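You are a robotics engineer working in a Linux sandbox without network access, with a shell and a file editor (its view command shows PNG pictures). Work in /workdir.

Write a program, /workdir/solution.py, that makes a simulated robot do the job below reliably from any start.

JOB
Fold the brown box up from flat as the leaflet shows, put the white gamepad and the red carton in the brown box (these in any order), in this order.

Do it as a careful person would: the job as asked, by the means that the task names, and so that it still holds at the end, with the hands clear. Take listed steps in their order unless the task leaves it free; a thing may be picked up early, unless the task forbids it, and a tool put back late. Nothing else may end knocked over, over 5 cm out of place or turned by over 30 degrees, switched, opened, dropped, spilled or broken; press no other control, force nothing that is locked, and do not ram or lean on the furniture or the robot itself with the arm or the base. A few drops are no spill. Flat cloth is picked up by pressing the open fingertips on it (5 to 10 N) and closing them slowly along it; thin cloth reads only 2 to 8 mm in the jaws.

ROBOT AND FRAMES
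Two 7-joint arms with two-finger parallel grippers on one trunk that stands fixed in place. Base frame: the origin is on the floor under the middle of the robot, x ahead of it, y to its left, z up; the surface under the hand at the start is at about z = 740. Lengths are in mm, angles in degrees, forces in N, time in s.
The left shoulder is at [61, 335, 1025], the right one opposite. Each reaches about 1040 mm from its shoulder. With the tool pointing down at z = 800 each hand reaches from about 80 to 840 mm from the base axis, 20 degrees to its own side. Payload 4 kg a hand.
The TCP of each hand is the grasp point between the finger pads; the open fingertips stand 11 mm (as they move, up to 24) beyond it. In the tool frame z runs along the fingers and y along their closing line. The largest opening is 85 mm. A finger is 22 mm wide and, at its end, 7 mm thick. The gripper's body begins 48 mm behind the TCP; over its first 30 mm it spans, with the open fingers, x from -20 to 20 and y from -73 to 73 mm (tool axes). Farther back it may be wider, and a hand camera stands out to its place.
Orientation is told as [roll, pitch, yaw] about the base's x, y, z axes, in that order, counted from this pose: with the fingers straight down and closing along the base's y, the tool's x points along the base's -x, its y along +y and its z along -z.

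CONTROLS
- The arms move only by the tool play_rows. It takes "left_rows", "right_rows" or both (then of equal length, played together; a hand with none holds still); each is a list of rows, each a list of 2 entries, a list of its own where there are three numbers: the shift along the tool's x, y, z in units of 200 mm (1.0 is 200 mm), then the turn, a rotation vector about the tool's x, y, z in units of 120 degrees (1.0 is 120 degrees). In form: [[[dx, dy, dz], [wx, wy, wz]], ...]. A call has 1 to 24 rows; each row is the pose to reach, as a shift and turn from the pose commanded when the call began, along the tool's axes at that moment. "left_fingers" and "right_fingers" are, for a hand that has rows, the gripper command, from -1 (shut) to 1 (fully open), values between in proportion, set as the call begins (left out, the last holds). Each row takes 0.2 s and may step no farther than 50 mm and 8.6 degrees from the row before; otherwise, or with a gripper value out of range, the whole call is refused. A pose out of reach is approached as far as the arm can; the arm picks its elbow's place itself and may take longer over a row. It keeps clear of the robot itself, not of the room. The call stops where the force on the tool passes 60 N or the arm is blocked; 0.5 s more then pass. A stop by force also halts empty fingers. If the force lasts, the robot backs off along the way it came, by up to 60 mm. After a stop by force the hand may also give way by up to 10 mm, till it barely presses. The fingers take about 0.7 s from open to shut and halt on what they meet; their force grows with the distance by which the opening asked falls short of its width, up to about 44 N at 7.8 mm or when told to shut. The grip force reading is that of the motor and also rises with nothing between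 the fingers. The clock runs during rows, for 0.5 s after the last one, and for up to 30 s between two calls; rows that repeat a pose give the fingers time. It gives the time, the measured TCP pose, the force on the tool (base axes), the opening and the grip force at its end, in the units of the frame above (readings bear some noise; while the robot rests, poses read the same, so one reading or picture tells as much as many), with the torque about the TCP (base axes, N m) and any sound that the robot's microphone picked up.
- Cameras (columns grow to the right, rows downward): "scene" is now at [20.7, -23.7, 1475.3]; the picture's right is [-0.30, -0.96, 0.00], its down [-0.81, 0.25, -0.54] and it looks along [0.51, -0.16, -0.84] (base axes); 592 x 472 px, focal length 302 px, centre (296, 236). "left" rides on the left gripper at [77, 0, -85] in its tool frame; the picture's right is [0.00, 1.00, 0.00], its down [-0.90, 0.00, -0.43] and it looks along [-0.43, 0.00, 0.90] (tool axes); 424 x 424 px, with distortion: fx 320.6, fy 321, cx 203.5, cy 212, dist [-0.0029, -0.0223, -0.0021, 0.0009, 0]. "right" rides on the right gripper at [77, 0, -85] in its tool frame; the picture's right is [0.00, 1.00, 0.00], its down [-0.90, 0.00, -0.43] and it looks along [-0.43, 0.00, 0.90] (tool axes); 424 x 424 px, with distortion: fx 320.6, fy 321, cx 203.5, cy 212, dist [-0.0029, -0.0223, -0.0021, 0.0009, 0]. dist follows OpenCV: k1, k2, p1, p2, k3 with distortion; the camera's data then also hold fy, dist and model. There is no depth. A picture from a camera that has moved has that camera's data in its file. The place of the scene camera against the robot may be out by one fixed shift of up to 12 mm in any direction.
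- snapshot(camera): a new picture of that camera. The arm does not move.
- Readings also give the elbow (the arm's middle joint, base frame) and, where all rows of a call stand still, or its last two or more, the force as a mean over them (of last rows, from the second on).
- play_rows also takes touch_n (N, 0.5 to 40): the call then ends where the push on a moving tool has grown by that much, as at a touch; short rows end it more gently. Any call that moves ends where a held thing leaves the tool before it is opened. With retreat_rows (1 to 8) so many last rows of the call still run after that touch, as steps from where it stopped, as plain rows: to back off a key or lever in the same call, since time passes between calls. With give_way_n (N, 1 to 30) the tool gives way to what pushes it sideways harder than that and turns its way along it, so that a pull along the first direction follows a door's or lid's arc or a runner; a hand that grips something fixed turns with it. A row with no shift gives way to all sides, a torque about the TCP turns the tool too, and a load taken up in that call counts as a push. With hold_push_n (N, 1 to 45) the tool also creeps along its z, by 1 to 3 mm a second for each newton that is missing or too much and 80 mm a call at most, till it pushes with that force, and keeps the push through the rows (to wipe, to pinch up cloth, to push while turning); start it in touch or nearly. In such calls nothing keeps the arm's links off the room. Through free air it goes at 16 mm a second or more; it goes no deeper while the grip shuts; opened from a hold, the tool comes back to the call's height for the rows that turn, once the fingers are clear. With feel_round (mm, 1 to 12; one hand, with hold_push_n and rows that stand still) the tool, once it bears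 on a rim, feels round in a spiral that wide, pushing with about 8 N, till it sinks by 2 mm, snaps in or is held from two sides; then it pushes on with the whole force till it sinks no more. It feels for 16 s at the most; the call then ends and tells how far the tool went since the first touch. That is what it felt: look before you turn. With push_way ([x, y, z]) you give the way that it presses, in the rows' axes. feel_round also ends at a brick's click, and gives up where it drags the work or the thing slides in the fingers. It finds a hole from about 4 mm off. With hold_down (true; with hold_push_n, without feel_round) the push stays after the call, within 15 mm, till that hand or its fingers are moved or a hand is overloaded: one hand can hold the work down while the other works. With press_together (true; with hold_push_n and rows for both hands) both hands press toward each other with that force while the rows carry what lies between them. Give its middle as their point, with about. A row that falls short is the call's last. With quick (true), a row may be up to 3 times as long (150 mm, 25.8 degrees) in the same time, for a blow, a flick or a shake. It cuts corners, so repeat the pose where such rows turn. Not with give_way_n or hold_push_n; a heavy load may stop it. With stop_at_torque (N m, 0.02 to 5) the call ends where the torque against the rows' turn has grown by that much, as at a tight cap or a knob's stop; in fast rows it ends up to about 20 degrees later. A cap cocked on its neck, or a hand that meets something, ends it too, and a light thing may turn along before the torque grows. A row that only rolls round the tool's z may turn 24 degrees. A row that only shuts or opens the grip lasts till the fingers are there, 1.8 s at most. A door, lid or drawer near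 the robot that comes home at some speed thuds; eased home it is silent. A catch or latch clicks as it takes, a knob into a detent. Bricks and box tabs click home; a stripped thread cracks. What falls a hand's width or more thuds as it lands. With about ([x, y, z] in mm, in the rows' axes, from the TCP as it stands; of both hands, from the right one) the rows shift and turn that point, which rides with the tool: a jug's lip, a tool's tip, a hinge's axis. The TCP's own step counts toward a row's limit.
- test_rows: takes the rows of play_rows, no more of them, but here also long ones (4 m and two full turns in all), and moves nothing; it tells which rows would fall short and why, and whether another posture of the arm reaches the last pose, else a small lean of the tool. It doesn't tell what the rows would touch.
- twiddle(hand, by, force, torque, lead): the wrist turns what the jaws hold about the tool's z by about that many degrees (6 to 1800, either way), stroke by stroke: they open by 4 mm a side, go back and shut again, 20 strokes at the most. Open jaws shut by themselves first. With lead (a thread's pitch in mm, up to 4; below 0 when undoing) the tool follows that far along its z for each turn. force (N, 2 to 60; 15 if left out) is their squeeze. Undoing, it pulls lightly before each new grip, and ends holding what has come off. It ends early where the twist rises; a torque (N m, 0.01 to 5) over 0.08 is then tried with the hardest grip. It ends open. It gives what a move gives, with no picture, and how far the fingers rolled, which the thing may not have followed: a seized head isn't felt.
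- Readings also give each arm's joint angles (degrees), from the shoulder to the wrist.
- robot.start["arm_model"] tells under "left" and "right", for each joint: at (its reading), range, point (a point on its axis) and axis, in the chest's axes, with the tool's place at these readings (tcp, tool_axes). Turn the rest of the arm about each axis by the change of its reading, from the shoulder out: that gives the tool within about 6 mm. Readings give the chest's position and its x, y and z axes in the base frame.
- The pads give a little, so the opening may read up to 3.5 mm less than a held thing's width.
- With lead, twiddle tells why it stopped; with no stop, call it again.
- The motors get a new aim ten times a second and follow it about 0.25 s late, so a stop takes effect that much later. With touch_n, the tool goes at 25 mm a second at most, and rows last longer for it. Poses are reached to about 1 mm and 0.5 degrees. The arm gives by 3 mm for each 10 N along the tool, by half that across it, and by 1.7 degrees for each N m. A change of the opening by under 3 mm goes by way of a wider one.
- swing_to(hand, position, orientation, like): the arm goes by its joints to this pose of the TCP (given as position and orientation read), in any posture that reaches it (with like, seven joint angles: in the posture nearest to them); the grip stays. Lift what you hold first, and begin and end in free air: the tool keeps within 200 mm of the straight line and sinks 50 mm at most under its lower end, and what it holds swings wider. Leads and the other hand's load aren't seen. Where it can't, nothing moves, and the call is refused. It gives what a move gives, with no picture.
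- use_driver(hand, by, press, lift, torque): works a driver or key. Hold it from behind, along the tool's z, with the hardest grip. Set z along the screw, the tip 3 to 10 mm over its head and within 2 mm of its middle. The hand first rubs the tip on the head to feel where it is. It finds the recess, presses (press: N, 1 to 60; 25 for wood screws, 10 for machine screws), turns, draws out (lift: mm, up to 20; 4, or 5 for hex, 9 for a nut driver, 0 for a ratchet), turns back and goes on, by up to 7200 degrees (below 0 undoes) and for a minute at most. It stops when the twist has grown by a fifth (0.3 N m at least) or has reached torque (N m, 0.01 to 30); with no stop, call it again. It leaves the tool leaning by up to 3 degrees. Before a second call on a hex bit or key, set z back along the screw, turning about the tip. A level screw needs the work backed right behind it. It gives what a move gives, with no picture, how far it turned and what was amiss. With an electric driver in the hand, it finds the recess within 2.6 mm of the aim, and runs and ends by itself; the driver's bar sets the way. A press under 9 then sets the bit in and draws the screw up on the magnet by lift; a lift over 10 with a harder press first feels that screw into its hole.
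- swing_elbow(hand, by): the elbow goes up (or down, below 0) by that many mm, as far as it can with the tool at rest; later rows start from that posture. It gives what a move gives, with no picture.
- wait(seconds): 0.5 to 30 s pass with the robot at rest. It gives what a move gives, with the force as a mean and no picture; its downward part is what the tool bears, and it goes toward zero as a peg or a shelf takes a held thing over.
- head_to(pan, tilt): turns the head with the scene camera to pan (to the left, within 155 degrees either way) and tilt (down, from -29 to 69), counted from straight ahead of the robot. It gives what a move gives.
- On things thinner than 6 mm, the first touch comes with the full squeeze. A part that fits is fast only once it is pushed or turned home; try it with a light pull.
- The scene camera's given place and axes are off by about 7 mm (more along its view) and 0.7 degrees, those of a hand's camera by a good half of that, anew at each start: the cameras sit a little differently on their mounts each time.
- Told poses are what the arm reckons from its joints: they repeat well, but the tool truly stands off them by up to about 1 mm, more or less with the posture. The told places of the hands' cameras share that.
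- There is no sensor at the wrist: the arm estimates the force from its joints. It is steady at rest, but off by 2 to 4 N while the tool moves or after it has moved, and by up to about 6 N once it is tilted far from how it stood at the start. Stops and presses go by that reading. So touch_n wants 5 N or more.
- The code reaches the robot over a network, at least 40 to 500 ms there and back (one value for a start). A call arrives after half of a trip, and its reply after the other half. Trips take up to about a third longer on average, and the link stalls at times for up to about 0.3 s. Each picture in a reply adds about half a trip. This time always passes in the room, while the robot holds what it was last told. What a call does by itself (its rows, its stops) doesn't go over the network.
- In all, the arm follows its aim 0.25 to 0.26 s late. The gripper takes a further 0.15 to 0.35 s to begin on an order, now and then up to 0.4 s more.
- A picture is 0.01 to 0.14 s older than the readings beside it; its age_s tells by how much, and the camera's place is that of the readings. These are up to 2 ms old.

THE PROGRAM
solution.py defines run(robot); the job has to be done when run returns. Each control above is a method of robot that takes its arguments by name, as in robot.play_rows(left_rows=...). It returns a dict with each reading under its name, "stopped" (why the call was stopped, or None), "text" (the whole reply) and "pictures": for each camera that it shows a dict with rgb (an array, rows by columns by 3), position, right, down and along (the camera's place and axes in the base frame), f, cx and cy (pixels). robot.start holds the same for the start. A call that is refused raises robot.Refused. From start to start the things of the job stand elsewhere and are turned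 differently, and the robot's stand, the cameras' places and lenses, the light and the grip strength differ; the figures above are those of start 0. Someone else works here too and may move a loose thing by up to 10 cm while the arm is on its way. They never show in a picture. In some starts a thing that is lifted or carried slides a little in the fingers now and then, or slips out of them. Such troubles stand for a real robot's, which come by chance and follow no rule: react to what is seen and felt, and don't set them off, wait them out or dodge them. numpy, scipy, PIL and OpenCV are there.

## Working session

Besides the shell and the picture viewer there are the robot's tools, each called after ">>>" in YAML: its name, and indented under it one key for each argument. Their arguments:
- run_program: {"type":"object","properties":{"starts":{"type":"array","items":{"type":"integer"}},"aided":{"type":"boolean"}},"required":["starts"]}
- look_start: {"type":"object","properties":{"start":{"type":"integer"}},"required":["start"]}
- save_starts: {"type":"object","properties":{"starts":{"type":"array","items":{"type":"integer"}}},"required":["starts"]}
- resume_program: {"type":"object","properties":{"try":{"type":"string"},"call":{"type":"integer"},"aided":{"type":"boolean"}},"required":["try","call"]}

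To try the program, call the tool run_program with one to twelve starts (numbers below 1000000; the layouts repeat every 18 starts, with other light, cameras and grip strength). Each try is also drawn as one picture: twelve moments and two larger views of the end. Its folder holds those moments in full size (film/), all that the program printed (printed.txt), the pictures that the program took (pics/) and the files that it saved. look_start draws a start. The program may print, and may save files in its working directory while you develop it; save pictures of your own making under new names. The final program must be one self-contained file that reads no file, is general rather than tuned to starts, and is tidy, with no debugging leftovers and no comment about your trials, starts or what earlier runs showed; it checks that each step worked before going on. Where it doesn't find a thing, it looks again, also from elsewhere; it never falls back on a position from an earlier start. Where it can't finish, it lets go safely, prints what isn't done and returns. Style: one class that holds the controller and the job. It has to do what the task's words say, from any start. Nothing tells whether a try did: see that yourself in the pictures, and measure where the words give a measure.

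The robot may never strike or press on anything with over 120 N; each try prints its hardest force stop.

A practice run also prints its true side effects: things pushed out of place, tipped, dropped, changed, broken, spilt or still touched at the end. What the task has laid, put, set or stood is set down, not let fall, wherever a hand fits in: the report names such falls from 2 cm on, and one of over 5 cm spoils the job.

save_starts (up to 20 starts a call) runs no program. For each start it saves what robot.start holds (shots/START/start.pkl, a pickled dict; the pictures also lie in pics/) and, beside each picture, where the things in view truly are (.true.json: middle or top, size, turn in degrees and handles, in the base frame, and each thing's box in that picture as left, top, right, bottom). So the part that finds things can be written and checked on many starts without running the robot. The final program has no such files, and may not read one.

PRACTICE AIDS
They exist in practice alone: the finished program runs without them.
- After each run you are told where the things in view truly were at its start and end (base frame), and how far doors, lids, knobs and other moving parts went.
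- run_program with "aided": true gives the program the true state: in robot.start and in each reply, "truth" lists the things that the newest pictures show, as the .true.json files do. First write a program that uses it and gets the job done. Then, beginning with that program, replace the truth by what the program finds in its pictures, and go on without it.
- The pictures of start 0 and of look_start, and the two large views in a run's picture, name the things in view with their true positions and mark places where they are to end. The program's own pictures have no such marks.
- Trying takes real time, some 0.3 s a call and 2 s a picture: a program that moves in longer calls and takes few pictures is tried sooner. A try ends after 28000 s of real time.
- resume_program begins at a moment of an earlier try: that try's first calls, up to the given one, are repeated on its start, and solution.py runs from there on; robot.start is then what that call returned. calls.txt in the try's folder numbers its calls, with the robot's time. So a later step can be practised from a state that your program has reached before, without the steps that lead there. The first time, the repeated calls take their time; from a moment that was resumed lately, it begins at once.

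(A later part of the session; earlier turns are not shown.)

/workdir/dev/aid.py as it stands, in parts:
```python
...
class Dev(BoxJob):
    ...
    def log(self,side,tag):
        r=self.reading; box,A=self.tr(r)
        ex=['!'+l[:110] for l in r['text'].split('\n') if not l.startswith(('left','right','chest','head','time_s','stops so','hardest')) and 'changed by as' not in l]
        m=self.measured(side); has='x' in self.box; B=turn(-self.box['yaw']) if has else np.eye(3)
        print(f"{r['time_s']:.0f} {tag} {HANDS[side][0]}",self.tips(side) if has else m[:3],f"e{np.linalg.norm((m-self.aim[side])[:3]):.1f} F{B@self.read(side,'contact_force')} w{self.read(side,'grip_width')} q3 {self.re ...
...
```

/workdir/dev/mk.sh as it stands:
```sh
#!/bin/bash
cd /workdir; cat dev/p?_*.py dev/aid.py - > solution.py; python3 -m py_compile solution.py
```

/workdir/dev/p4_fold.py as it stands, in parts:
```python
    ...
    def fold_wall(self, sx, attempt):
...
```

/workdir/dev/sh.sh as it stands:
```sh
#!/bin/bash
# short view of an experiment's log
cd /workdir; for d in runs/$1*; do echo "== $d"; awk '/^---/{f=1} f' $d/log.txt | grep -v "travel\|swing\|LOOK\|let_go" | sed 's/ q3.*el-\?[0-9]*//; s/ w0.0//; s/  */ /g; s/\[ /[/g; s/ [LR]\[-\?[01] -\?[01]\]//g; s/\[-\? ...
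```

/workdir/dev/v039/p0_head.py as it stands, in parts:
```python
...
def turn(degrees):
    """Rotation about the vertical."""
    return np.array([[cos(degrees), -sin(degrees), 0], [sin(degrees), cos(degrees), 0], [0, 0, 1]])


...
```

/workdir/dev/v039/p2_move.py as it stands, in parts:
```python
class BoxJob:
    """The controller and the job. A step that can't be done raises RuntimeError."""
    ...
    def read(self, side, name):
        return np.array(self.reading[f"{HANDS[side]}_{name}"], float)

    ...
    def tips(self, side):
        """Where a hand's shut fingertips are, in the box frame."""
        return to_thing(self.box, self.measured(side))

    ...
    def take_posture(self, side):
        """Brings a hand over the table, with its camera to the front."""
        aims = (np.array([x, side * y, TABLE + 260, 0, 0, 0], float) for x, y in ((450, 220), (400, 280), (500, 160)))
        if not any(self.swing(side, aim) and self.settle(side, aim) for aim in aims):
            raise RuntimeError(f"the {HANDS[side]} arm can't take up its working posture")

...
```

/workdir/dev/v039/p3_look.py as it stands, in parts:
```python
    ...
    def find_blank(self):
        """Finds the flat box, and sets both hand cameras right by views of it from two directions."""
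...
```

>>> run_program:
  starts: [45,68,51,47,55,49]
  aided: true

```text
start 45: the program ran to its end; ended at 127 s after 48 calls; force stops 0; side effects: none; picture: runs/041_start45/film.png
truly, at the start (base frame, mm): brown box middle [637.0, -93.0, 741.0], turned 108.0 degrees; white gamepad middle [572.0, -384.0, 752.0], turned -7.0 degrees; brown box inside top [633.0, -94.0, 743.0], turned 108.0 degrees; red carton middle [711.0, -428.0, 755.0], turned -27.0 degrees; brown box right back ear middle [504.0, 6.0, 741.0], turned to 0.0 degrees (shut 90.0, open 0.0); brown box left back ear middle [585.0, -251.0, 741.0], turned to 0.0 degrees (shut 90.0, open 0.0); brown box right inner wall middle [574.0, 106.0, 741.0], turned to 0.0 degrees (shut 90.0, open 0.0); brown box right wall top middle [585.0, 74.0, 741.0], turned to 0.0 degrees (shut 90.0, open 0.0); brown box right outer wall middle [595.0, 40.0, 741.0], turned to 0.0 degrees (shut 90.0, open 0.0); brown box back wall middle [544.0, -123.0, 741.0], turned to 0.0 degrees (shut 90.0, open 0.0); red tube cap middle [505.0, 241.0, 750.0], turned 90.0 degrees; brown box left inner wall middle [700.0, -293.0, 741.0], turned to 0.0 degrees (shut 90.0, open 0.0); brown box left wall top middle [690.0, -260.0, 741.0], turned to 0.0 degrees (shut 90.0, open 0.0); brown box left outer wall middle [679.0, -227.0, 741.0], turned to 0.0 degrees (shut 90.0, open 0.0); swab tube middle [505.0, 304.0, 780.0], turned -90.0 degrees; brown box right front ear middle [689.0, 64.0, 741.0], turned to 0.0 degrees (shut 90.0, open 0.0)
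truly, at the end (base frame, mm): brown box middle [641.0, -93.0, 741.0], turned 108.0 degrees; white gamepad middle [572.0, -384.0, 752.0], turned -7.0 degrees; brown box inside top [637.0, -94.0, 743.0], turned 108.0 degrees; red carton middle [711.0, -428.0, 755.0], turned -27.0 degrees; brown box left back ear middle [592.0, -250.0, 753.0], turned to -0.0 degrees (shut 90.0, open 0.0); brown box right back ear middle [510.0, 7.0, 753.0], turned to 0.0 degrees (shut 90.0, open 0.0); brown box left outer wall middle [683.0, -226.0, 742.0], turned to 0.2 degrees (shut 90.0, open 0.0); brown box right outer wall middle [598.0, 41.0, 742.0], turned to 0.4 degrees (shut 90.0, open 0.0); brown box left wall top middle [694.0, -259.0, 742.0], turned to -0.1 degrees (shut 90.0, open 0.0); brown box right wall top middle [588.0, 74.0, 742.0], turned to -0.0 degrees (shut 90.0, open 0.0); brown box back wall middle [550.0, -122.0, 754.0], turned to 22.4 degrees (shut 90.0, open 0.0); brown box left inner wall middle [705.0, -292.0, 742.0], turned to -0.0 degrees (shut 90.0, open 0.0); brown box right inner wall middle [577.0, 107.0, 742.0], turned to -0.0 degrees (shut 90.0, open 0.0); brown box left front ear middle [772.0, -192.0, 753.0], turned to 0.0 degrees (shut 90.0, open 0.0); brown box right front ear middle [690.0, 65.0, 753.0], turned to 0.0 degrees (shut 90.0, open 0.0); brown box front wall middle [732.0, -63.0, 753.0], turned to 21.9 degrees (shut 90.0, open 0.0)
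truly, parts that move: brown box right back ear turns from 90 (shut) to 0 (open) degrees: 0 at the start, 0 to 0 on the way, 0 at the end; brown box left back ear turns from 90 (shut) to 0 (open) degrees: 0 at the start, 0 to 0 on the way, -0 at the end; brown box right inner wall turns from 90 (shut) to 0 (open) degrees: 0 at the start, 0 to 0 on the way, -0 at the end; brown box right wall top turns from 90 (shut) to 0 (open) degrees: 0 at the start, 0 to 0 on the way, -0 at the end; brown box right outer wall turns from 90 (shut) to 0 (open) degrees: 0 at the start, 0 to 0.5 on the way, 0.4 at the end; brown box back wall turns from 90 (shut) to 0 (open) degrees: 0 at the start, 0 to 51.9 on the way, 22.4 at the end; brown box left inner wall turns from 90 (shut) to 0 (open) degrees: 0 at the start, 0 to 0 on the way, -0 at the end; brown box left wall top turns from 90 (shut) to 0 (open) degrees: 0 at the start, -0.1 to 0 on the way, -0.1 at the end

start 68: the program ran to its end; ended at 122 s after 53 calls; force stops 1, the hardest at 60 N; side effects: none; picture: runs/041_start68/film.png
truly, at the start (base frame, mm): brown box middle [576.0, 47.0, 741.0], turned 71.0 degrees; white gamepad middle [655.0, -265.0, 752.0], turned 9.0 degrees; brown box inside top [572.0, 49.0, 743.0], turned 71.0 degrees; red carton middle [656.0, -377.0, 755.0], turned 15.0 degrees; brown box left inner wall middle [508.0, -151.0, 741.0], turned to 0.0 degrees (shut 90.0, open 0.0); brown box left wall top middle [520.0, -118.0, 741.0], turned to 0.0 degrees (shut 90.0, open 0.0); brown box left outer wall middle [531.0, -85.0, 741.0], turned to 0.0 degrees (shut 90.0, open 0.0); brown box back wall middle [483.0, 79.0, 741.0], turned to 0.0 degrees (shut 90.0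, open 0.0); brown box left front ear middle [624.0, -111.0, 741.0], turned to 0.0 degrees (shut 90.0, open 0.0); brown box left back ear middle [441.0, -49.0, 741.0], turned to 0.0 degrees (shut 90.0, open 0.0); brown box right back ear middle [528.0, 206.0, 741.0], turned to 0.0 degrees (shut 90.0, open 0.0); brown box right outer wall middle [621.0, 180.0, 741.0], turned to 0.0 degrees (shut 90.0, open 0.0); red tube cap middle [505.0, 291.0, 750.0], turned 90.0 degrees; brown box front wall middle [669.0, 16.0, 741.0], turned to 0.0 degrees (shut 90.0, open 0.0); brown box right wall top middle [632.0, 213.0, 741.0], turned to 0.0 degrees (shut 90.0, open 0.0); swab tube middle [505.0, 354.0, 780.0], turned -90.0 degrees
truly, at the end (base frame, mm): brown box middle [584.0, 46.0, 741.0], turned 71.0 degrees; white gamepad middle [655.0, -265.0, 752.0], turned 9.0 degrees; brown box inside top [580.0, 47.0, 743.0], turned 71.0 degrees; red carton middle [656.0, -377.0, 755.0], turned 15.0 degrees; brown box left back ear middle [448.0, -50.0, 743.0], turned to 0.1 degrees (shut 90.0, open 0.0); brown box right back ear middle [536.0, 205.0, 743.0], turned to -0.0 degrees (shut 90.0, open 0.0); brown box left outer wall middle [538.0, -87.0, 742.0], turned to 0.3 degrees (shut 90.0, open 0.0); brown box right outer wall middle [629.0, 178.0, 742.0], turned to 0.1 degrees (shut 90.0, open 0.0); brown box left wall top middle [527.0, -120.0, 742.0], turned to 0.0 degrees (shut 90.0, open 0.0); brown box right wall top middle [641.0, 211.0, 742.0], turned to -0.0 degrees (shut 90.0, open 0.0); brown box left inner wall middle [516.0, -152.0, 742.0], turned to -0.0 degrees (shut 90.0, open 0.0); brown box right inner wall middle [652.0, 244.0, 742.0], turned to -0.0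 degrees (shut 90.0, open 0.0); brown box left front ear middle [628.0, -112.0, 756.0], turned to 0.0 degrees (shut 90.0, open 0.0); brown box right front ear middle [716.0, 143.0, 756.0], turned to 0.2 degrees (shut 90.0, open 0.0); brown box back wall middle [491.0, 78.0, 743.0], turned to 3.1 degrees (shut 90.0, open 0.0); red tube cap middle [505.0, 291.0, 750.0], turned 90.0 degrees
truly, parts that move: brown box left inner wall turns from 90 (shut) to 0 (open) degrees: 0 at the start, 0 to 0 on the way, -0 at the end; brown box left wall top turns from 90 (shut) to 0 (open) degrees: 0 at the start, 0 to 0 on the way, 0 at the end; brown box left outer wall turns from 90 (shut) to 0 (open) degrees: 0 at the start, 0 to 0.4 on the way, 0.3 at the end; brown box back wall turns from 90 (shut) to 0 (open) degrees: 0 at the start, 0 to 3.1 on the way, 3.1 at the end; brown box left front ear turns from 90 (shut) to 0 (open) degrees: 0 at the start, 0 to 0 on the way, 0 at the end; brown box left back ear turns from 90 (shut) to 0 (open) degrees: 0 at the start, 0 to 0.1 on the way, 0.1 at the end; brown box right back ear turns from 90 (shut) to 0 (open) degrees: 0 at the start, 0 to 0 on the way, -0 at the end; brown box right outer wall turns from 90 (shut) to 0 (open) degrees: 0 at the start, 0 to 0.2 on the way, 0.1 at the end

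start 51: the program ran to its end; ended at 131 s after 53 calls; force stops 1, the hardest at 60 N; side effects: none; picture: runs/041_start51/film.png
truly, at the start (base frame, mm): brown box middle [576.0, -56.0, 741.0], turned -129.0 degrees; white gamepad middle [632.0, -408.0, 752.0], turned -125.0 degrees; brown box inside top [579.0, -58.0, 743.0], turned -129.0 degrees; red carton middle [702.0, -245.0, 755.0], turned 85.0 degrees; brown box left front ear middle [586.0, 110.0, 741.0], turned to 0.0 degrees (shut 90.0, open 0.0); brown box front wall middle [500.0, 6.0, 741.0], turned to 0.0 degrees (shut 90.0, open 0.0); brown box left outer wall middle [664.0, 53.0, 741.0], turned to 0.0 degrees (shut 90.0, open 0.0); brown box left wall top middle [686.0, 80.0, 741.0], turned to 0.0 degrees (shut 90.0, open 0.0); red tube cap middle [455.0, 241.0, 750.0], turned 90.0 degrees; brown box left inner wall middle [708.0, 107.0, 741.0], turned to 0.0 degrees (shut 90.0, open 0.0); swab tube middle [455.0, 304.0, 780.0], turned -90.0 degrees; brown box right inner wall middle [444.0, -218.0, 741.0], turned to 0.0 degrees (shut 90.0, open 0.0); brown box right front ear middle [416.0, -99.0, 741.0], turned to 0.0 degrees (shut 90.0, open 0.0); brown box left back ear middle [736.0, -12.0, 741.0], turned to 0.0 degrees (shut 90.0, open 0.0); brown box right back ear middle [566.0, -221.0, 741.0], turned to 0.0 degrees (shut 90.0, open 0.0); brown box back wall middle [652.0, -117.0, 741.0], turned to 0.0 degrees (shut 90.0, open 0.0)
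truly, at the end (base frame, mm): brown box middle [578.0, -58.0, 741.0], turned -130.0 degrees; white gamepad middle [632.0, -408.0, 752.0], turned -125.0 degrees; brown box inside top [581.0, -61.0, 743.0], turned -130.0 degrees; red carton middle [702.0, -245.0, 755.0], turned 85.0 degrees; brown box right front ear middle [417.0, -98.0, 745.0], turned to 0.0 degrees (shut 90.0, open 0.0); brown box right outer wall middle [487.0, -165.0, 742.0], turned to 0.6 degrees (shut 90.0, open 0.0); brown box left front ear middle [591.0, 107.0, 745.0], turned to 0.0 degrees (shut 90.0, open 0.0); brown box left outer wall middle [668.0, 49.0, 742.0], turned to 0.2 degrees (shut 90.0, open 0.0); brown box right wall top middle [465.0, -191.0, 742.0], turned to -0.1 degrees (shut 90.0, open 0.0); brown box left wall top middle [691.0, 75.0, 742.0], turned to -0.1 degrees (shut 90.0, open 0.0); brown box right inner wall middle [442.0, -217.0, 743.0], turned to -0.0 degrees (shut 90.0, open 0.0); brown box right back ear middle [562.0, -221.0, 755.0], turned to 0.5 degrees (shut 90.0, open 0.0); brown box left inner wall middle [713.0, 101.0, 742.0], turned to -0.1 degrees (shut 90.0, open 0.0); brown box left back ear middle [736.0, -16.0, 755.0], turned to 0.3 degrees (shut 90.0, open 0.0); brown box front wall middle [503.0, 5.0, 745.0], turned to 6.8 degrees (shut 90.0, open 0.0); brown box back wall middle [650.0, -119.0, 755.0], turned to 26.2 degrees (shut 90.0, open 0.0)
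truly, parts that move: brown box left front ear turns from 90 (shut) to 0 (open) degrees: 0 at the start, 0 to 0 on the way, 0 at the end; brown box front wall turns from 90 (shut) to 0 (open) degrees: 0 at the start, 0 to 6.8 on the way, 6.8 at the end; brown box left outer wall turns from 90 (shut) to 0 (open) degrees: 0 at the start, 0 to 0.4 on the way, 0.2 at the end; brown box left wall top turns from 90 (shut) to 0 (open) degrees: 0 at the start, -0.1 to 0 on the way, -0.1 at the end; brown box left inner wall turns from 90 (shut) to 0 (open) degrees: 0 at the start, -0.1 to 0 on the way, -0.1 at the end; brown box right inner wall turns from 90 (shut) to 0 (open) degrees: 0 at the start, 0 to 0 on the way, -0 at the end; brown box right front ear turns from 90 (shut) to 0 (open) degrees: 0 at the start, 0 to 0.1 on the way, 0 at the end; brown box left back ear turns from 90 (shut) to 0 (open) degrees: 0 at the start, 0 to 0.3 on the way, 0.3 at the end

start 47: the program ran to its end; ended at 130 s after 48 calls; force stops 0; side effects: none; picture: runs/041_start47/film.png
truly, at the start (base frame, mm): brown box middle [614.0, -88.0, 741.0], turned -100.0 degrees; white gamepad middle [493.0, -480.0, 752.0], turned 165.0 degrees; brown box inside top [618.0, -89.0, 743.0], turned -100.0 degrees; red carton middle [623.0, -443.0, 755.0], turned -127.0 degrees; pocket spray middle [455.0, 443.0, 783.0], turned -90.0 degrees; dusting brush middle [455.0, 380.0, 777.0], turned -90.0 degrees; brown box right inner wall middle [576.0, -294.0, 741.0], turned to 0.0 degrees (shut 90.0, open 0.0); brown box right wall top middle [582.0, -260.0, 741.0], turned to 0.0 degrees (shut 90.0, open 0.0); blue spray cap middle [455.0, 317.0, 753.0], turned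 90.0 degrees; brown box right front ear middle [495.0, -203.0, 741.0], turned to 0.0 degrees (shut 90.0, open 0.0); brown box right outer wall middle [589.0, -226.0, 741.0], turned to 0.0 degrees (shut 90.0, open 0.0); swab tube middle [455.0, 254.0, 780.0], turned -90.0 degrees; black tray middle [620.0, 325.0, 754.0], turned -90.0 degrees; brown box right back ear middle [685.0, -238.0, 741.0], turned to 0.0 degrees (shut 90.0, open 0.0)
truly, at the end (base frame, mm): brown box middle [614.0, -88.0, 741.0], turned -101.0 degrees; white gamepad middle [493.0, -480.0, 752.0], turned 165.0 degrees; brown box inside top [618.0, -89.0, 743.0], turned -101.0 degrees; red carton middle [623.0, -443.0, 755.0], turned -127.0 degrees; brown box right front ear middle [495.0, -203.0, 753.0], turned to -0.0 degrees (shut 90.0, open 0.0); brown box left front ear middle [547.0, 62.0, 753.0], turned to 0.0 degrees (shut 90.0, open 0.0); brown box right outer wall middle [587.0, -226.0, 742.0], turned to 0.2 degrees (shut 90.0, open 0.0); brown box left outer wall middle [640.0, 49.0, 742.0], turned to 0.0 degrees (shut 90.0, open 0.0); brown box right wall top middle [580.0, -260.0, 742.0], turned to -0.0 degrees (shut 90.0, open 0.0); brown box left wall top middle [647.0, 83.0, 742.0], turned to -0.0 degrees (shut 90.0, open 0.0); brown box front wall middle [520.0, -70.0, 754.0], turned to 23.0 degrees (shut 90.0, open 0.0); brown box right inner wall middle [574.0, -293.0, 742.0], turned to -0.0 degrees (shut 90.0, open 0.0); brown box left inner wall middle [654.0, 117.0, 742.0], turned to -0.0 degrees (shut 90.0, open 0.0); brown box left back ear middle [733.0, 26.0, 752.0], turned to 0.0 degrees (shut 90.0, open 0.0); brown box right back ear middle [681.0, -239.0, 752.0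], turned to 0.0 degrees (shut 90.0, open 0.0); brown box back wall middle [708.0, -107.0, 753.0], turned to 20.6 degrees (shut 90.0, open 0.0)
truly, parts that move: brown box right inner wall turns from 90 (shut) to 0 (open) degrees: 0 at the start, 0 to 0 on the way, -0 at the end; brown box right wall top turns from 90 (shut) to 0 (open) degrees: 0 at the start, 0 to 0 on the way, -0 at the end; brown box right front ear turns from 90 (shut) to 0 (open) degrees: 0 at the start, 0 to 0 on the way, -0 at the end; brown box right outer wall turns from 90 (shut) to 0 (open) degrees: 0 at the start, 0 to 0.2 on the way, 0.2 at the end; brown box right back ear turns from 90 (shut) to 0 (open) degrees: 0 at the start, 0 to 0 on the way, 0 at the end; brown box left front ear turns from 90 (shut) to 0 (open) degrees: 0 at the start, 0 to 0 on the way, 0 at the end; brown box left inner wall turns from 90 (shut) to 0 (open) degrees: 0 at the start, 0 to 0 on the way, -0 at the end; brown box left wall top turns from 90 (shut) to 0 (open) degrees: 0 at the start, 0 to 0 on the way, -0 at the end

start 55: the program ran to its end; ended at 123 s after 53 calls; force stops 0; side effects: none; picture: runs/041_start55/film.png
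truly, at the start (base frame, mm): brown box middle [516.0, -27.0, 741.0], turned 129.0 degrees; white gamepad middle [463.0, -399.0, 752.0], turned 66.0 degrees; brown box inside top [513.0, -29.0, 743.0], turned 129.0 degrees; red carton middle [578.0, -341.0, 755.0], turned -172.0 degrees; brown box right outer wall middle [428.0, 83.0, 741.0], turned to 0.0 degrees (shut 90.0, open 0.0); brown box right wall top middle [406.0, 110.0, 741.0], turned to 0.0 degrees (shut 90.0, open 0.0); brown box right front ear middle [507.0, 139.0, 741.0], turned to 0.0 degrees (shut 90.0, open 0.0); brown box right inner wall middle [385.0, 136.0, 741.0], turned to 0.0 degrees (shut 90.0, open 0.0); brown box right back ear middle [356.0, 18.0, 741.0], turned to 0.0 degrees (shut 90.0, open 0.0); brown box front wall middle [592.0, 35.0, 741.0], turned to 0.0 degrees (shut 90.0, open 0.0); brown box back wall middle [439.0, -88.0, 741.0], turned to 0.0 degrees (shut 90.0, open 0.0); brown box left back ear middle [525.0, -192.0, 741.0], turned to 0.0 degrees (shut 90.0, open 0.0); red tube cap middle [455.0, 291.0, 750.0], turned 90.0 degrees; swab tube middle [455.0, 354.0, 780.0], turned -90.0 degrees; brown box left outer wall middle [603.0, -136.0, 741.0], turned to 0.0 degrees (shut 90.0, open 0.0); brown box left front ear middle [676.0, -71.0, 741.0], turned to 0.0 degrees (shut 90.0, open 0.0)
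truly, at the end (base frame, mm): brown box middle [517.0, -26.0, 741.0], turned 129.0 degrees; white gamepad middle [463.0, -399.0, 752.0], turned 66.0 degrees; brown box inside top [514.0, -28.0, 743.0], turned 129.0 degrees; red carton middle [578.0, -341.0, 755.0], turned -172.0 degrees; brown box left back ear middle [530.0, -189.0, 755.0], turned to 0.0 degrees (shut 90.0, open 0.0); brown box right back ear middle [359.0, 19.0, 755.0], turned to 0.0 degrees (shut 90.0, open 0.0); brown box right outer wall middle [428.0, 83.0, 742.0], turned to 0.0 degrees (shut 90.0, open 0.0); brown box left outer wall middle [606.0, -134.0, 742.0], turned to 0.0 degrees (shut 90.0, open 0.0); brown box right wall top middle [406.0, 110.0, 742.0], turned to -0.0 degrees (shut 90.0, open 0.0); brown box left wall top middle [628.0, -161.0, 742.0], turned to -0.0 degrees (shut 90.0, open 0.0); brown box back wall middle [443.0, -86.0, 756.0], turned to 26.3 degrees (shut 90.0, open 0.0); brown box right inner wall middle [384.0, 136.0, 742.0], turned to -0.0 degrees (shut 90.0, open 0.0); brown box left inner wall middle [649.0, -187.0, 742.0], turned to -0.0 degrees (shut 90.0, open 0.0); brown box right front ear middle [505.0, 139.0, 752.0], turned to 0.0 degrees (shut 90.0, open 0.0); brown box left front ear middle [676.0, -70.0, 752.0], turned to 0.0 degrees (shut 90.0, open 0.0); brown box front wall middle [591.0, 35.0, 753.0], turned to 20.6 degrees (shut 90.0, open 0.0)
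truly, parts that move: brown box right outer wall turns from 90 (shut) to 0 (open) degrees: 0 at the start, 0 to 0 on the way, 0 at the end; brown box right wall top turns from 90 (shut) to 0 (open) degrees: 0 at the start, 0 to 0 on the way, -0 at the end; brown box right front ear turns from 90 (shut) to 0 (open) degrees: 0 at the start, 0 to 0 on the way, 0 at the end; brown box right inner wall turns from 90 (shut) to 0 (open) degrees: 0 at the start, 0 to 0 on the way, -0 at the end; brown box right back ear turns from 90 (shut) to 0 (open) degrees: 0 at the start, 0 to 0 on the way, 0 at the end; brown box front wall turns from 90 (shut) to 0 (open) degrees: 0 at the start, 0 to 50.1 on the way, 20.6 at the end; brown box back wall turns from 90 (shut) to 0 (open) degrees: 0 at the start, 0 to 59 on the way, 26.3 at the end; brown box left back ear turns from 90 (shut) to 0 (open) degrees: 0 at the start, 0 to 0 on the way, 0 at the end

start 49: the program ran to its end; ended at 112 s after 48 calls; force stops 0; side effects: none; picture: runs/041_start49/film.png
truly, at the start (base frame, mm): brown box middle [355.0, -5.0, 741.0], turned -54.0 degrees; white gamepad middle [533.0, -343.0, 752.0], turned -149.0 degrees; brown box inside top [358.0, -2.0, 743.0], turned -54.0 degrees; red carton middle [288.0, -321.0, 755.0], turned -147.0 degrees; brown box right inner wall middle [477.0, -174.0, 741.0], turned to 0.0 degrees (shut 90.0, open 0.0); brown box back wall middle [434.0, 53.0, 741.0], turned to 0.0 degrees (shut 90.0, open 0.0); brown box right wall top middle [457.0, -146.0, 741.0], turned to 0.0 degrees (shut 90.0, open 0.0); brown box front wall middle [275.0, -62.0, 741.0], turned to 0.0 degrees (shut 90.0, open 0.0); brown box right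 front ear middle [355.0, -171.0, 741.0], turned to 0.0 degrees (shut 90.0, open 0.0); brown box left outer wall middle [273.0, 109.0, 741.0], turned to 0.0 degrees (shut 90.0, open 0.0); brown box right outer wall middle [437.0, -118.0, 741.0], turned to 0.0 degrees (shut 90.0, open 0.0); brown box left back ear middle [354.0, 161.0, 741.0], turned to 0.0 degrees (shut 90.0, open 0.0); brown box right back ear middle [512.0, -57.0, 741.0], turned to 0.0 degrees (shut 90.0, open 0.0); brown box left wall top middle [252.0, 137.0, 741.0], turned to 0.0 degrees (shut 90.0, open 0.0); brown box left front ear middle [197.0, 48.0, 741.0], turned to 0.0 degrees (shut 90.0, open 0.0); card box leaflet middle [755.0, -128.0, 873.0], turned -88.0 degrees
truly, at the end (base frame, mm): brown box middle [354.0, -6.0, 741.0], turned -54.0 degrees; white gamepad middle [533.0, -343.0, 752.0], turned -149.0 degrees; brown box inside top [357.0, -3.0, 743.0], turned -54.0 degrees; red carton middle [288.0, -321.0, 755.0], turned -147.0 degrees; brown box left front ear middle [197.0, 47.0, 752.0], turned to -0.0 degrees (shut 90.0, open 0.0); brown box right front ear middle [357.0, -171.0, 752.0], turned to 0.0 degrees (shut 90.0, open 0.0); brown box left outer wall middle [271.0, 107.0, 742.0], turned to 0.1 degrees (shut 90.0, open 0.0); brown box right outer wall middle [436.0, -119.0, 742.0], turned to 0.0 degrees (shut 90.0, open 0.0); brown box left wall top middle [250.0, 135.0, 742.0], turned to -0.0 degrees (shut 90.0, open 0.0); brown box right wall top middle [457.0, -147.0, 742.0], turned to -0.0 degrees (shut 90.0, open 0.0); brown box front wall middle [276.0, -63.0, 752.0], turned to 19.7 degrees (shut 90.0, open 0.0); brown box left inner wall middle [230.0, 163.0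, 742.0], turned to -0.0 degrees (shut 90.0, open 0.0); brown box right inner wall middle [477.0, -175.0, 742.0], turned to -0.0 degrees (shut 90.0, open 0.0); brown box left back ear middle [350.0, 159.0, 752.0], turned to 0.0 degrees (shut 90.0, open 0.0); brown box right back ear middle [510.0, -58.0, 752.0], turned to 0.0 degrees (shut 90.0, open 0.0); brown box back wall middle [431.0, 51.0, 752.0], turned to 19.4 degrees (shut 90.0, open 0.0)
truly, parts that move: brown box right inner wall turns from 90 (shut) to 0 (open) degrees: 0 at the start, 0 to 0 on the way, -0 at the end; brown box back wall turns from 90 (shut) to 0 (open) degrees: 0 at the start, 0 to 48.3 on the way, 19.4 at the end; brown box right wall top turns from 90 (shut) to 0 (open) degrees: 0 at the start, 0 to 0 on the way, -0 at the end; brown box front wall turns from 90 (shut) to 0 (open) degrees: 0 at the start, 0 to 48.4 on the way, 19.7 at the end; brown box right front ear turns from 90 (shut) to 0 (open) degrees: 0 at the start, 0 to 0 on the way, 0 at the end; brown box left outer wall turns from 90 (shut) to 0 (open) degrees: 0 at the start, 0 to 0.1 on the way, 0.1 at the end; brown box right outer wall turns from 90 (shut) to 0 (open) degrees: 0 at the start, 0 to 0 on the way, 0 at the end; brown box left back ear turns from 90 (shut) to 0 (open) degrees: 0 at the start, 0 to 0 on the way, 0 at the end
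```

```bash
cd /workdir; dev/sh.sh 041
```

```text
== runs/041_start45
---
53 press l [34.9 22.1 2.9] e30.0 F[5.2 0.3 29.3] F0 N0 [0.5 2.5 -0.1]
66 lift_edge r [-138.9 9.5 -0.2] e12.0 F[-19.2 1.7 5.4] F0 N0 [1.1 3.1 -0.2]
68 lift_edge r [-112.3 8.6 49.4] e9.4 F[-18.8 -0.7 13.2] F0 N52 [4.3 3.1 -0.2]
82 press l [-35.3 22.3 2.8] e29.8 F[-7.5 1. 35.9] F0 N22 [1.7 3.2 -0.9]
102 lift_edge r [143. -24.9 1.4] e12.7 F[15.4 1.1 3.6] F0 N22 [2.6 3. -0.9]
104 lift_edge r [119.6 -25. 49.5] e14.2 F[13.6 0.8 8.2] F51 N22 [1.6 3.3 -0.9]
== runs/041_start47
---
53 press l [35.1 21.8 3.6] e30.7 F[6.5 0.5 25.9] F0 N0 [-0.5 -0.3 0.6]
66 lift_edge r [-140.5 9.5 0.1] e12.4 F[-15.7 0.2 4.6] F0 N0 [-0.2 0.6 0.6]
69 lift_edge r [-116.4 10. 49.7] e13.0 F[-18.3 -4.4 15.9] F0 N52 [0.8 0.8 0.6]
83 press l [-34.4 22.6 3.3] e27.7 F[-6.8 0.7 33.2] F0 N23 [0.4 0.7 0.4]
105 lift_edge r [141.4 -25. 0.1] e14.5 F[16.1 -2.2 5.3] F0 N23 [1.3 0.9 0.4]
107 lift_edge r [119.2 -25.9 47.4] e16.0 F[14.4 -3. 8.1] F49 N23 [-0.7 0.5 -0.6]
== runs/041_start49
---
47 press r [34.9 -21.9 2.5] e25.3 F[12.3 2.9 36.3] F0 N0 [2.1 1.1 0.3]
57 lift_edge l [-138. -9.5 -0.1] e12.8 F[-18.2 -1.1 3.2] F0 N0 [2.5 -2. 0.4]
58 lift_edge l [-117.5 -9.4 47.2] e15.0 F[-17. 3.9 12.8] F0 N48 [2.5 -2. 0.4]
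70 press r [-34.9 -21.9 2.2] e14.8 F[-6.2 0.4 35.2] F0 N20 [1.9 -1.8 0.4]
90 lift_edge l [143.6 25.2 -0.1] e12.9 F[18.7 0.9 4.4] F0 N20 [2.6 -1.6 0.5]
92 lift_edge l [121.6 26.4 46.8] e15.2 F[19.9 6. 13.2] F48 N20 [1.8 -1. 0.5]
== runs/041_start51
---
50 press r [35. -21.9 2. ] e28.5 F[6.4 -0.6 34.3] F0 N0 [0.6 0.1 0. ]
62 lift_edge l [-140. -9.6 0. ] e11.9 F[-18.4 0.4 5.1] F0 N0 [0.3 -0.7 0. ]
63 lift_edge l [-124.7 -7.6 32.4] e0.0 F[-0.7 -0.2 -1.5] F1 N7 R[1 0 0] [4.5 -1.1 -1. ] !stopped in row 5 (right hand): the force on the tool passed i
84 press l [-35.2 22.3 2.5] e24.5 F[-5.9 1.1 31.6] F1 N7 [1.3 -1.4 -0.4]
108 lift_edge r [141.1 -26.1 -1.2] e16.3 F[15.2 -1.3 3.4] F1 N7 [1.2 2.7 -0.5]
110 lift_edge r [116.3 -26.3 46.7] e15.7 F[12.4 -5.7 8.7] F52 N7 R[1 0 0] [-0.4 1.5 -0.5]
== runs/041_start55
---
47 press l [35.1 21.4 2.7] e28.3 F[4.4 1.7 33.5] F0 N0 [0.4 -0.6 -0.2]
58 lift_edge r [-139.1 9.9 0.6] e13.4 F[-16.8 -0.8 6.8] F0 N0 [0.9 0.2 -0.2]
59 lift_edge r [-108.8 9.8 47.8] e6.5 F[-4.3 0.4 0.5] F0 N59 [2.3 0.3 -0.2]
78 press r [-35.2 -22. 3.3] e20.8 F[-8.7 0.1 37.7] F0 N26 [2. 0.5 -0.6]
101 lift_edge l [142.2 25.9 0. ] e16.0 F[15.1 3. 3.4] F0 N26 [1.3 -1.4 -0.3]
102 lift_edge l [119.7 27. 48.4] e18.1 F[15. 6.6 12.1] F50 N26 [0.6 -0.8 -0.3]
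== runs/041_start68
---
48 press r [34.9 -21.7 2.8] e30.0 F[5.8 -2.7 31.8] F0 N0 [2.1 0.4 -0.1]
58 lift_edge l [-138.5 -10.1 0. ] e12.6 F[-20.6 0.2 6.9] F0 N0 [2. -0.3 -0.1]
60 lift_edge l [-132.3 -9.1 21.9] e0.0 F[-2. 1.2 0.2] F1 N3 [8.3 -0.3 -0.1] !stopped in row 5 (right hand): the force on the tool passed its limit at 
78 press l [-34.8 22.4 2.6] e22.0 F[-6.9 0.6 39.9] F1 N3 [2.8 -1.2 -0. ]
101 lift_edge r [143. -25.8 -0.2] e16.9 F[18.3 -3.2 6.6] F0 N3 [3.1 2.3 -0.2]
102 lift_edge r [109.3 -20.1 39.9] e4.0 F[5.7 -2.4 2.6] F63 N3 [2.2 2. -0.2]
```

```bash
cd /workdir; cat > dev/x3.py <<'E'
class Dev2(Dev):
    def play(self,side,aims,*a,**k):
        by=traceback.extract_stack(limit=2)[0].name
        if by=='bend_wall': return 'x'
        if by=='lift_edge' and not k:
            parts=[aims[:3]]
            for p,q in zip(aims[2:],aims[3:]): parts+=[[(p+q)/2],[q]]
            for part in parts:
                r=BoxJob.play(self,side,part); self.log(side,by)
                b=self.T['brown box']
                print('      holder',self.tips(-side),turn(-self.box['yaw'])@self.read(-side,'contact_force'),self.read(-side,'grip_width'),'box z',b['centre'][2],'tilt',b.get('tilt'))
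                if r: break
            raise SystemError
        r=BoxJob.play(self,side,aims,*a,**k)
        if by=='press' and not k.get('hold_down') or r: self.log(side,by)
        return r
def run(robot):
    out=sys.stdout; sys.stdout=open('log.txt','w',buffering=1)
    e=Dev2(robot)
    try:
        for side in SIDES: e.take_posture(side)
        e.find_blank()
        print('---')
        e.fold_wall(-1,0)
    except SystemError: pass
    except Exception as x:
        traceback.print_exc(file=sys.stdout)
    sys.stdout=out
E
dev/mk.sh < dev/x3.py && echo built
```

```text
built
```

>>> run_program:
  starts: [68,51]
  aided: true

```text
start 68: the program ran to its end; ended at 66 s after 35 calls; force stops 0; side effects: return box is still touched; return box back is still touched; picture: runs/042_start68/film.png
truly, at the start (base frame, mm): brown box middle [576.0, 47.0, 741.0], turned 71.0 degrees; white gamepad middle [655.0, -265.0, 752.0], turned 9.0 degrees; brown box inside top [572.0, 49.0, 743.0], turned 71.0 degrees; red carton middle [656.0, -377.0, 755.0], turned 15.0 degrees; brown box left inner wall middle [508.0, -151.0, 741.0], turned to 0.0 degrees (shut 90.0, open 0.0); brown box left wall top middle [520.0, -118.0, 741.0], turned to 0.0 degrees (shut 90.0, open 0.0); brown box left outer wall middle [531.0, -85.0, 741.0], turned to 0.0 degrees (shut 90.0, open 0.0); brown box back wall middle [483.0, 79.0, 741.0], turned to 0.0 degrees (shut 90.0, open 0.0); brown box left front ear middle [624.0, -111.0, 741.0], turned to 0.0 degrees (shut 90.0, open 0.0); brown box left back ear middle [441.0, -49.0, 741.0], turned to 0.0 degrees (shut 90.0, open 0.0); brown box right back ear middle [528.0, 206.0, 741.0], turned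 to 0.0 degrees (shut 90.0, open 0.0); brown box right outer wall middle [621.0, 180.0, 741.0], turned to 0.0 degrees (shut 90.0, open 0.0); red tube cap middle [505.0, 291.0, 750.0], turned 90.0 degrees; brown box front wall middle [669.0, 16.0, 741.0], turned to 0.0 degrees (shut 90.0, open 0.0); brown box right wall top middle [632.0, 213.0, 741.0], turned to 0.0 degrees (shut 90.0, open 0.0); swab tube middle [505.0, 354.0, 780.0], turned -90.0 degrees
truly, at the end (base frame, mm): brown box middle [577.0, 47.0, 741.0], turned 71.0 degrees; white gamepad middle [655.0, -265.0, 752.0], turned 9.0 degrees; brown box inside top [573.0, 48.0, 743.0], turned 71.0 degrees; red carton middle [656.0, -377.0, 755.0], turned 15.0 degrees; brown box back wall middle [496.0, 75.0, 766.0], turned to 51.8 degrees (shut 90.0, open 0.0); brown box front wall middle [670.0, 15.0, 741.0], turned to 0.0 degrees (shut 90.0, open 0.0); brown box left outer wall middle [532.0, -85.0, 741.0], turned to 0.0 degrees (shut 90.0, open 0.0); brown box left front ear middle [625.0, -112.0, 742.0], turned to 0.0 degrees (shut 90.0, open 0.0); brown box left back ear middle [453.0, -53.0, 765.0], turned to 0.0 degrees (shut 90.0, open 0.0); brown box left wall top middle [520.0, -118.0, 742.0], turned to -0.0 degrees (shut 90.0, open 0.0); brown box right back ear middle [541.0, 202.0, 765.0], turned to 0.0 degrees (shut 90.0, open 0.0); brown box right outer wall middle [623.0, 179.0, 741.0], turned to 0.0 degrees (shut 90.0, open 0.0); brown box left inner wall middle [509.0, -151.0, 742.0], turned to -0.0 degrees (shut 90.0, open 0.0); brown box right front ear middle [713.0, 143.0, 742.0], turned to 0.0 degrees (shut 90.0, open 0.0); brown box right wall top middle [634.0, 212.0, 742.0],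 turned to -0.0 degrees (shut 90.0, open 0.0); red tube cap middle [505.0, 291.0, 750.0], turned 90.0 degrees
truly, parts that move: brown box left inner wall turns from 90 (shut) to 0 (open) degrees: 0 at the start, 0 to 0 on the way, -0 at the end; brown box left wall top turns from 90 (shut) to 0 (open) degrees: 0 at the start, 0 to 0 on the way, -0 at the end; brown box left outer wall turns from 90 (shut) to 0 (open) degrees: 0 at the start, 0 to 0 on the way, 0 at the end; brown box back wall turns from 90 (shut) to 0 (open) degrees: 0 at the start, 0 to 51.8 on the way, 51.8 at the end; brown box left front ear turns from 90 (shut) to 0 (open) degrees: 0 at the start, 0 to 0 on the way, 0 at the end; brown box left back ear turns from 90 (shut) to 0 (open) degrees: 0 at the start, 0 to 0 on the way, 0 at the end; brown box right back ear turns from 90 (shut) to 0 (open) degrees: 0 at the start, 0 to 0 on the way, 0 at the end; brown box right outer wall turns from 90 (shut) to 0 (open) degrees: 0 at the start, 0 to 0 on the way, 0 at the end

start 51: the program ran to its end; ended at 70 s after 35 calls; force stops 0; side effects: return box is still touched; return box front is still touched; picture: runs/042_start51/film.png
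truly, at the start (base frame, mm): brown box middle [576.0, -56.0, 741.0], turned -129.0 degrees; white gamepad middle [632.0, -408.0, 752.0], turned -125.0 degrees; brown box inside top [579.0, -58.0, 743.0], turned -129.0 degrees; red carton middle [702.0, -245.0, 755.0], turned 85.0 degrees; brown box left front ear middle [586.0, 110.0, 741.0], turned to 0.0 degrees (shut 90.0, open 0.0); brown box front wall middle [500.0, 6.0, 741.0], turned to 0.0 degrees (shut 90.0, open 0.0); brown box left outer wall middle [664.0, 53.0, 741.0], turned to 0.0 degrees (shut 90.0, open 0.0); brown box left wall top middle [686.0, 80.0, 741.0], turned to 0.0 degrees (shut 90.0, open 0.0); red tube cap middle [455.0, 241.0, 750.0], turned 90.0 degrees; brown box left inner wall middle [708.0, 107.0, 741.0], turned to 0.0 degrees (shut 90.0, open 0.0); swab tube middle [455.0, 304.0, 780.0], turned -90.0 degrees; brown box right inner wall middle [444.0, -218.0, 741.0], turned to 0.0 degrees (shut 90.0, open 0.0); brown box right front ear middle [416.0, -99.0, 741.0], turned to 0.0 degrees (shut 90.0, open 0.0); brown box left back ear middle [736.0, -12.0, 741.0], turned to 0.0 degrees (shut 90.0, open 0.0); brown box right back ear middle [566.0, -221.0, 741.0], turned to 0.0 degrees (shut 90.0, open 0.0); brown box back wall middle [652.0, -117.0, 741.0], turned to 0.0 degrees (shut 90.0, open 0.0)
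truly, at the end (base frame, mm): brown box middle [577.0, -56.0, 741.0], turned -129.0 degrees; white gamepad middle [632.0, -408.0, 752.0], turned -125.0 degrees; brown box inside top [580.0, -59.0, 743.0], turned -129.0 degrees; red carton middle [702.0, -245.0, 755.0], turned 85.0 degrees; brown box front wall middle [512.0, -3.0, 768.0], turned to 55.3 degrees (shut 90.0, open 0.0); brown box back wall middle [653.0, -119.0, 741.0], turned to 0.0 degrees (shut 90.0, open 0.0); brown box right outer wall middle [488.0, -164.0, 741.0], turned to 0.0 degrees (shut 90.0, open 0.0); brown box right back ear middle [566.0, -222.0, 742.0], turned to 0.0 degrees (shut 90.0, open 0.0); brown box right front ear middle [427.0, -107.0, 766.0], turned to 0.0 degrees (shut 90.0, open 0.0); brown box right wall top middle [466.0, -191.0, 742.0], turned to -0.0 degrees (shut 90.0, open 0.0); brown box left front ear middle [598.0, 101.0, 766.0], turned to 0.0 degrees (shut 90.0, open 0.0); brown box left outer wall middle [666.0, 52.0, 741.0], turned to 0.0 degrees (shut 90.0, open 0.0); brown box left back ear middle [737.0, -14.0, 742.0], turned to 0.0 degrees (shut 90.0, open 0.0); brown box right inner wall middle [444.0, -218.0, 742.0], turned to -0.0 degrees (shut 90.0, open 0.0); brown box left wall top middle [688.0, 79.0, 742.0], turned to -0.0 degrees (shut 90.0, open 0.0); red tube cap middle [455.0, 241.0, 750.0], turned 90.0 degrees
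truly, parts that move: brown box left front ear turns from 90 (shut) to 0 (open) degrees: 0 at the start, 0 to 0 on the way, 0 at the end; brown box front wall turns from 90 (shut) to 0 (open) degrees: 0 at the start, 0 to 55.3 on the way, 55.3 at the end; brown box left outer wall turns from 90 (shut) to 0 (open) degrees: 0 at the start, 0 to 0 on the way, 0 at the end; brown box left wall top turns from 90 (shut) to 0 (open) degrees: 0 at the start, 0 to 0 on the way, -0 at the end; brown box left inner wall turns from 90 (shut) to 0 (open) degrees: 0 at the start, 0 to 0 on the way, -0 at the end; brown box right inner wall turns from 90 (shut) to 0 (open) degrees: 0 at the start, 0 to 0 on the way, -0 at the end; brown box right front ear turns from 90 (shut) to 0 (open) degrees: 0 at the start, 0 to 0 on the way, 0 at the end; brown box left back ear turns from 90 (shut) to 0 (open) degrees: 0 at the start, 0 to 0 on the way, 0 at the end
```

```bash
cd /workdir; dev/sh.sh 042
```

```text
== runs/042_start51
---
50 press r [34.2 -22.2 1.9] e28.0 F[4.9 -0. 34.1] F0 N0 [0.5 0. 0. ]
61 lift_edge l [-140. -9.7 0.1] e11.8 F[-18.5 0.2 4.7] F0 N0 [0.2 -0.7 0. ]
 holder [34.5 -23.8 1.9] [4.7 0.4 33.5] 0.0 box z 741.0 tilt 0
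62 lift_edge l [-139.8 -9.8 1.3] e13.6 F[-17.1 0.6 0.3] F0 N1 [0.2 -0.7 0. ]
 holder [34.5 -23.8 1.9] [4.8 0.4 33.6] 0.0 box z 741.0 tilt 0
63 lift_edge l [-139.6 -9.6 6.8] e14.0 F[-16.5 -0.3 -0.9] F0 N6 [0.9 -1.5 0. ]
 holder [34.7 -23.8 1.9] [4.9 0.3 33.9] 0.0 box z 741.0 tilt 0
64 lift_edge l [-138.4 -9.4 10.8] e14.2 F[-17.9 0.2 -1.4] F0 N10 [0.9 -1.5 0. ]
 holder [35. -23.8 1.9] [5.7 -0.8 34.1] 0.0 box z 741.0 tilt 0
65 lift_edge l [-137.3 -9.4 15.2] e14.4 F[-18.9 -0.2 -1.5] F0 N14 [0.9 -1.5 0. ]
 holder [35.1 -23.8 1.9] [5.9 -0.8 33.8] 0.0 box z 741.0 tilt 0
66 lift_edge l [-135.8 -9. 20.3] e14.6 F[-20.1 0.5 0.5] F0 N18 [1.6 -0.9 0. ]
 holder [35.3 -23.7 2.1] [6.2 -0.8 33.6] 0.0 box z 741.0 tilt 0
67 lift_edge l [-133.6 -8.8 25.6] e14.2 F[-20.5 0.2 2.6] F0 N24 [1.6 -0.9 0. ]
 holder [35.5 -23.7 2.1] [6.3 -0.7 33.4] 0.0 box z 741.0 tilt 0
68 lift_edge l [-130.7 -9. 31.4] e13.8 F[-21.1 1.1 5.2] F0 N30 [1.6 -0.9 0. ]
 holder [35.7 -23.8 2.1] [6.3 -0.4 33.3] 0.0 box z 741.0 tilt 0
68 lift_edge l [-127.6 -9. 36. ] e13.6 F[-22.3 1.9 8.4] F0 N35 [1.6 -0.9 0. ]
 holder [35.7 -23.8 2.1] [6.6 -0.5 33.1] 0.0 box z 741.0 tilt 0
69 lift_edge l [-120.6 -8.9 44.4] e11.5 F[-21.9 1.9 13.6] F0 N45 [1.6 -0.9 0. ]
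 holder [35.7 -23.8 2.1] [6.7 -0.2 32.9] 0.0 box z 741.0 tilt 0
70 lift_edge l [-112.5 -9. 51.6] e9.9 F[-18.4 1.8 15.7] F0 N55 [1.6 -0.9 0. ]
 holder [35.8 -23.8 2.1] [6.7 -0.5 33.2] 0.0 box z 741.0 tilt 0
== runs/042_start68
---
48 press r [34.8 -22.1 2.9] e29.9 F[6.2 -2.7 31.7] F0 N0 [2.1 0.4 -0.1]
58 lift_edge l [-138.3 -9.9 0.2] e12.3 F[-18.7 0.6 6.2] F0 N0 [2.4 -1.4 -0.1]
 holder [35. -23.9 2.9] [5.6 -1.9 31.4] 0.0 box z 741.0 tilt 0
59 lift_edge l [-138.3 -10. 2.4] e13.7 F[-16.7 1. 0.3] F0 N2 [2.4 -1.4 -0.1]
 holder [35. -23.9 2.9] [5.7 -1.8 31.5] 0.0 box z 741.0 tilt 0
60 lift_edge l [-137.9 -9.9 7.1] e14.1 F[-18.3 2. -1.1] F0 N6 [2.4 -1.4 -0.1]
 holder [35.2 -23.9 2.9] [5.5 -1.7 31.8] 0.0 box z 741.0 tilt 0
60 lift_edge l [-137. -10.1 11.3] e14.4 F[-17.9 1.6 -0.4] F0 N10 [2.4 -1.4 -0.1]
 holder [35.2 -23.9 2.9] [5.5 -1.9 31.9] 0.0 box z 741.0 tilt 0
61 lift_edge l [-135.5 -9.6 15.2] e14.4 F[-19.7 1.8 -1.3] F0 N14 [2.4 -1.4 -0.1]
 holder [35.7 -24. 2.9] [5.5 -1.7 31.5] 0.0 box z 741.0 tilt 0
62 lift_edge l [-134. -9.7 21. ] e14.4 F[-17.9 1.8 -0.1] F0 N19 [3.3 -1. -0.1]
 holder [35.8 -24. 2.9] [5.5 -2. 31.1] 0.0 box z 741.0 tilt 0
63 lift_edge l [-132.2 -9.6 25.2] e14.7 F[-19.1 1.8 1.3] F0 N23 [3.3 -1. -0.1]
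 holder [36.1 -23.8 2.7] [5.7 -1.9 30.7] 0.0 box z 741.0 tilt 0
64 lift_edge l [-129.1 -9.6 30.9] e14.1 F[-22.3 3. 5.8] F0 N29 [3.3 -1. -0.1]
 holder [36.1 -24. 2.7] [5.9 -1.9 30.4] 0.0 box z 741.0 tilt 0
64 lift_edge l [-125.7 -9.6 36.5] e13.5 F[-23.7 1.6 10.5] F0 N35 [3.3 -1. -0.1]
 holder [36.2 -23.9 2.7] [6.1 -1.7 30.1] 0.0 box z 741.0 tilt 0
65 lift_edge l [-121.1 -9.8 42.6] e13.5 F[-22.4 2.9 12.3] F0 N42 [3.3 -1. -0.1]
 holder [36.3 -23.8 2.7] [6.2 -1.7 30.2] 0.0 box z 741.0 tilt 0
66 lift_edge l [-113.5 -9.6 49.6] e11.3 F[-20.7 3.1 17.8] F0 N52 [3.3 -1. -0.1]
 holder [36.4 -23.9 2.7] [6.2 -1.8 30.1] 0.0 box z 741.0 tilt 0
```

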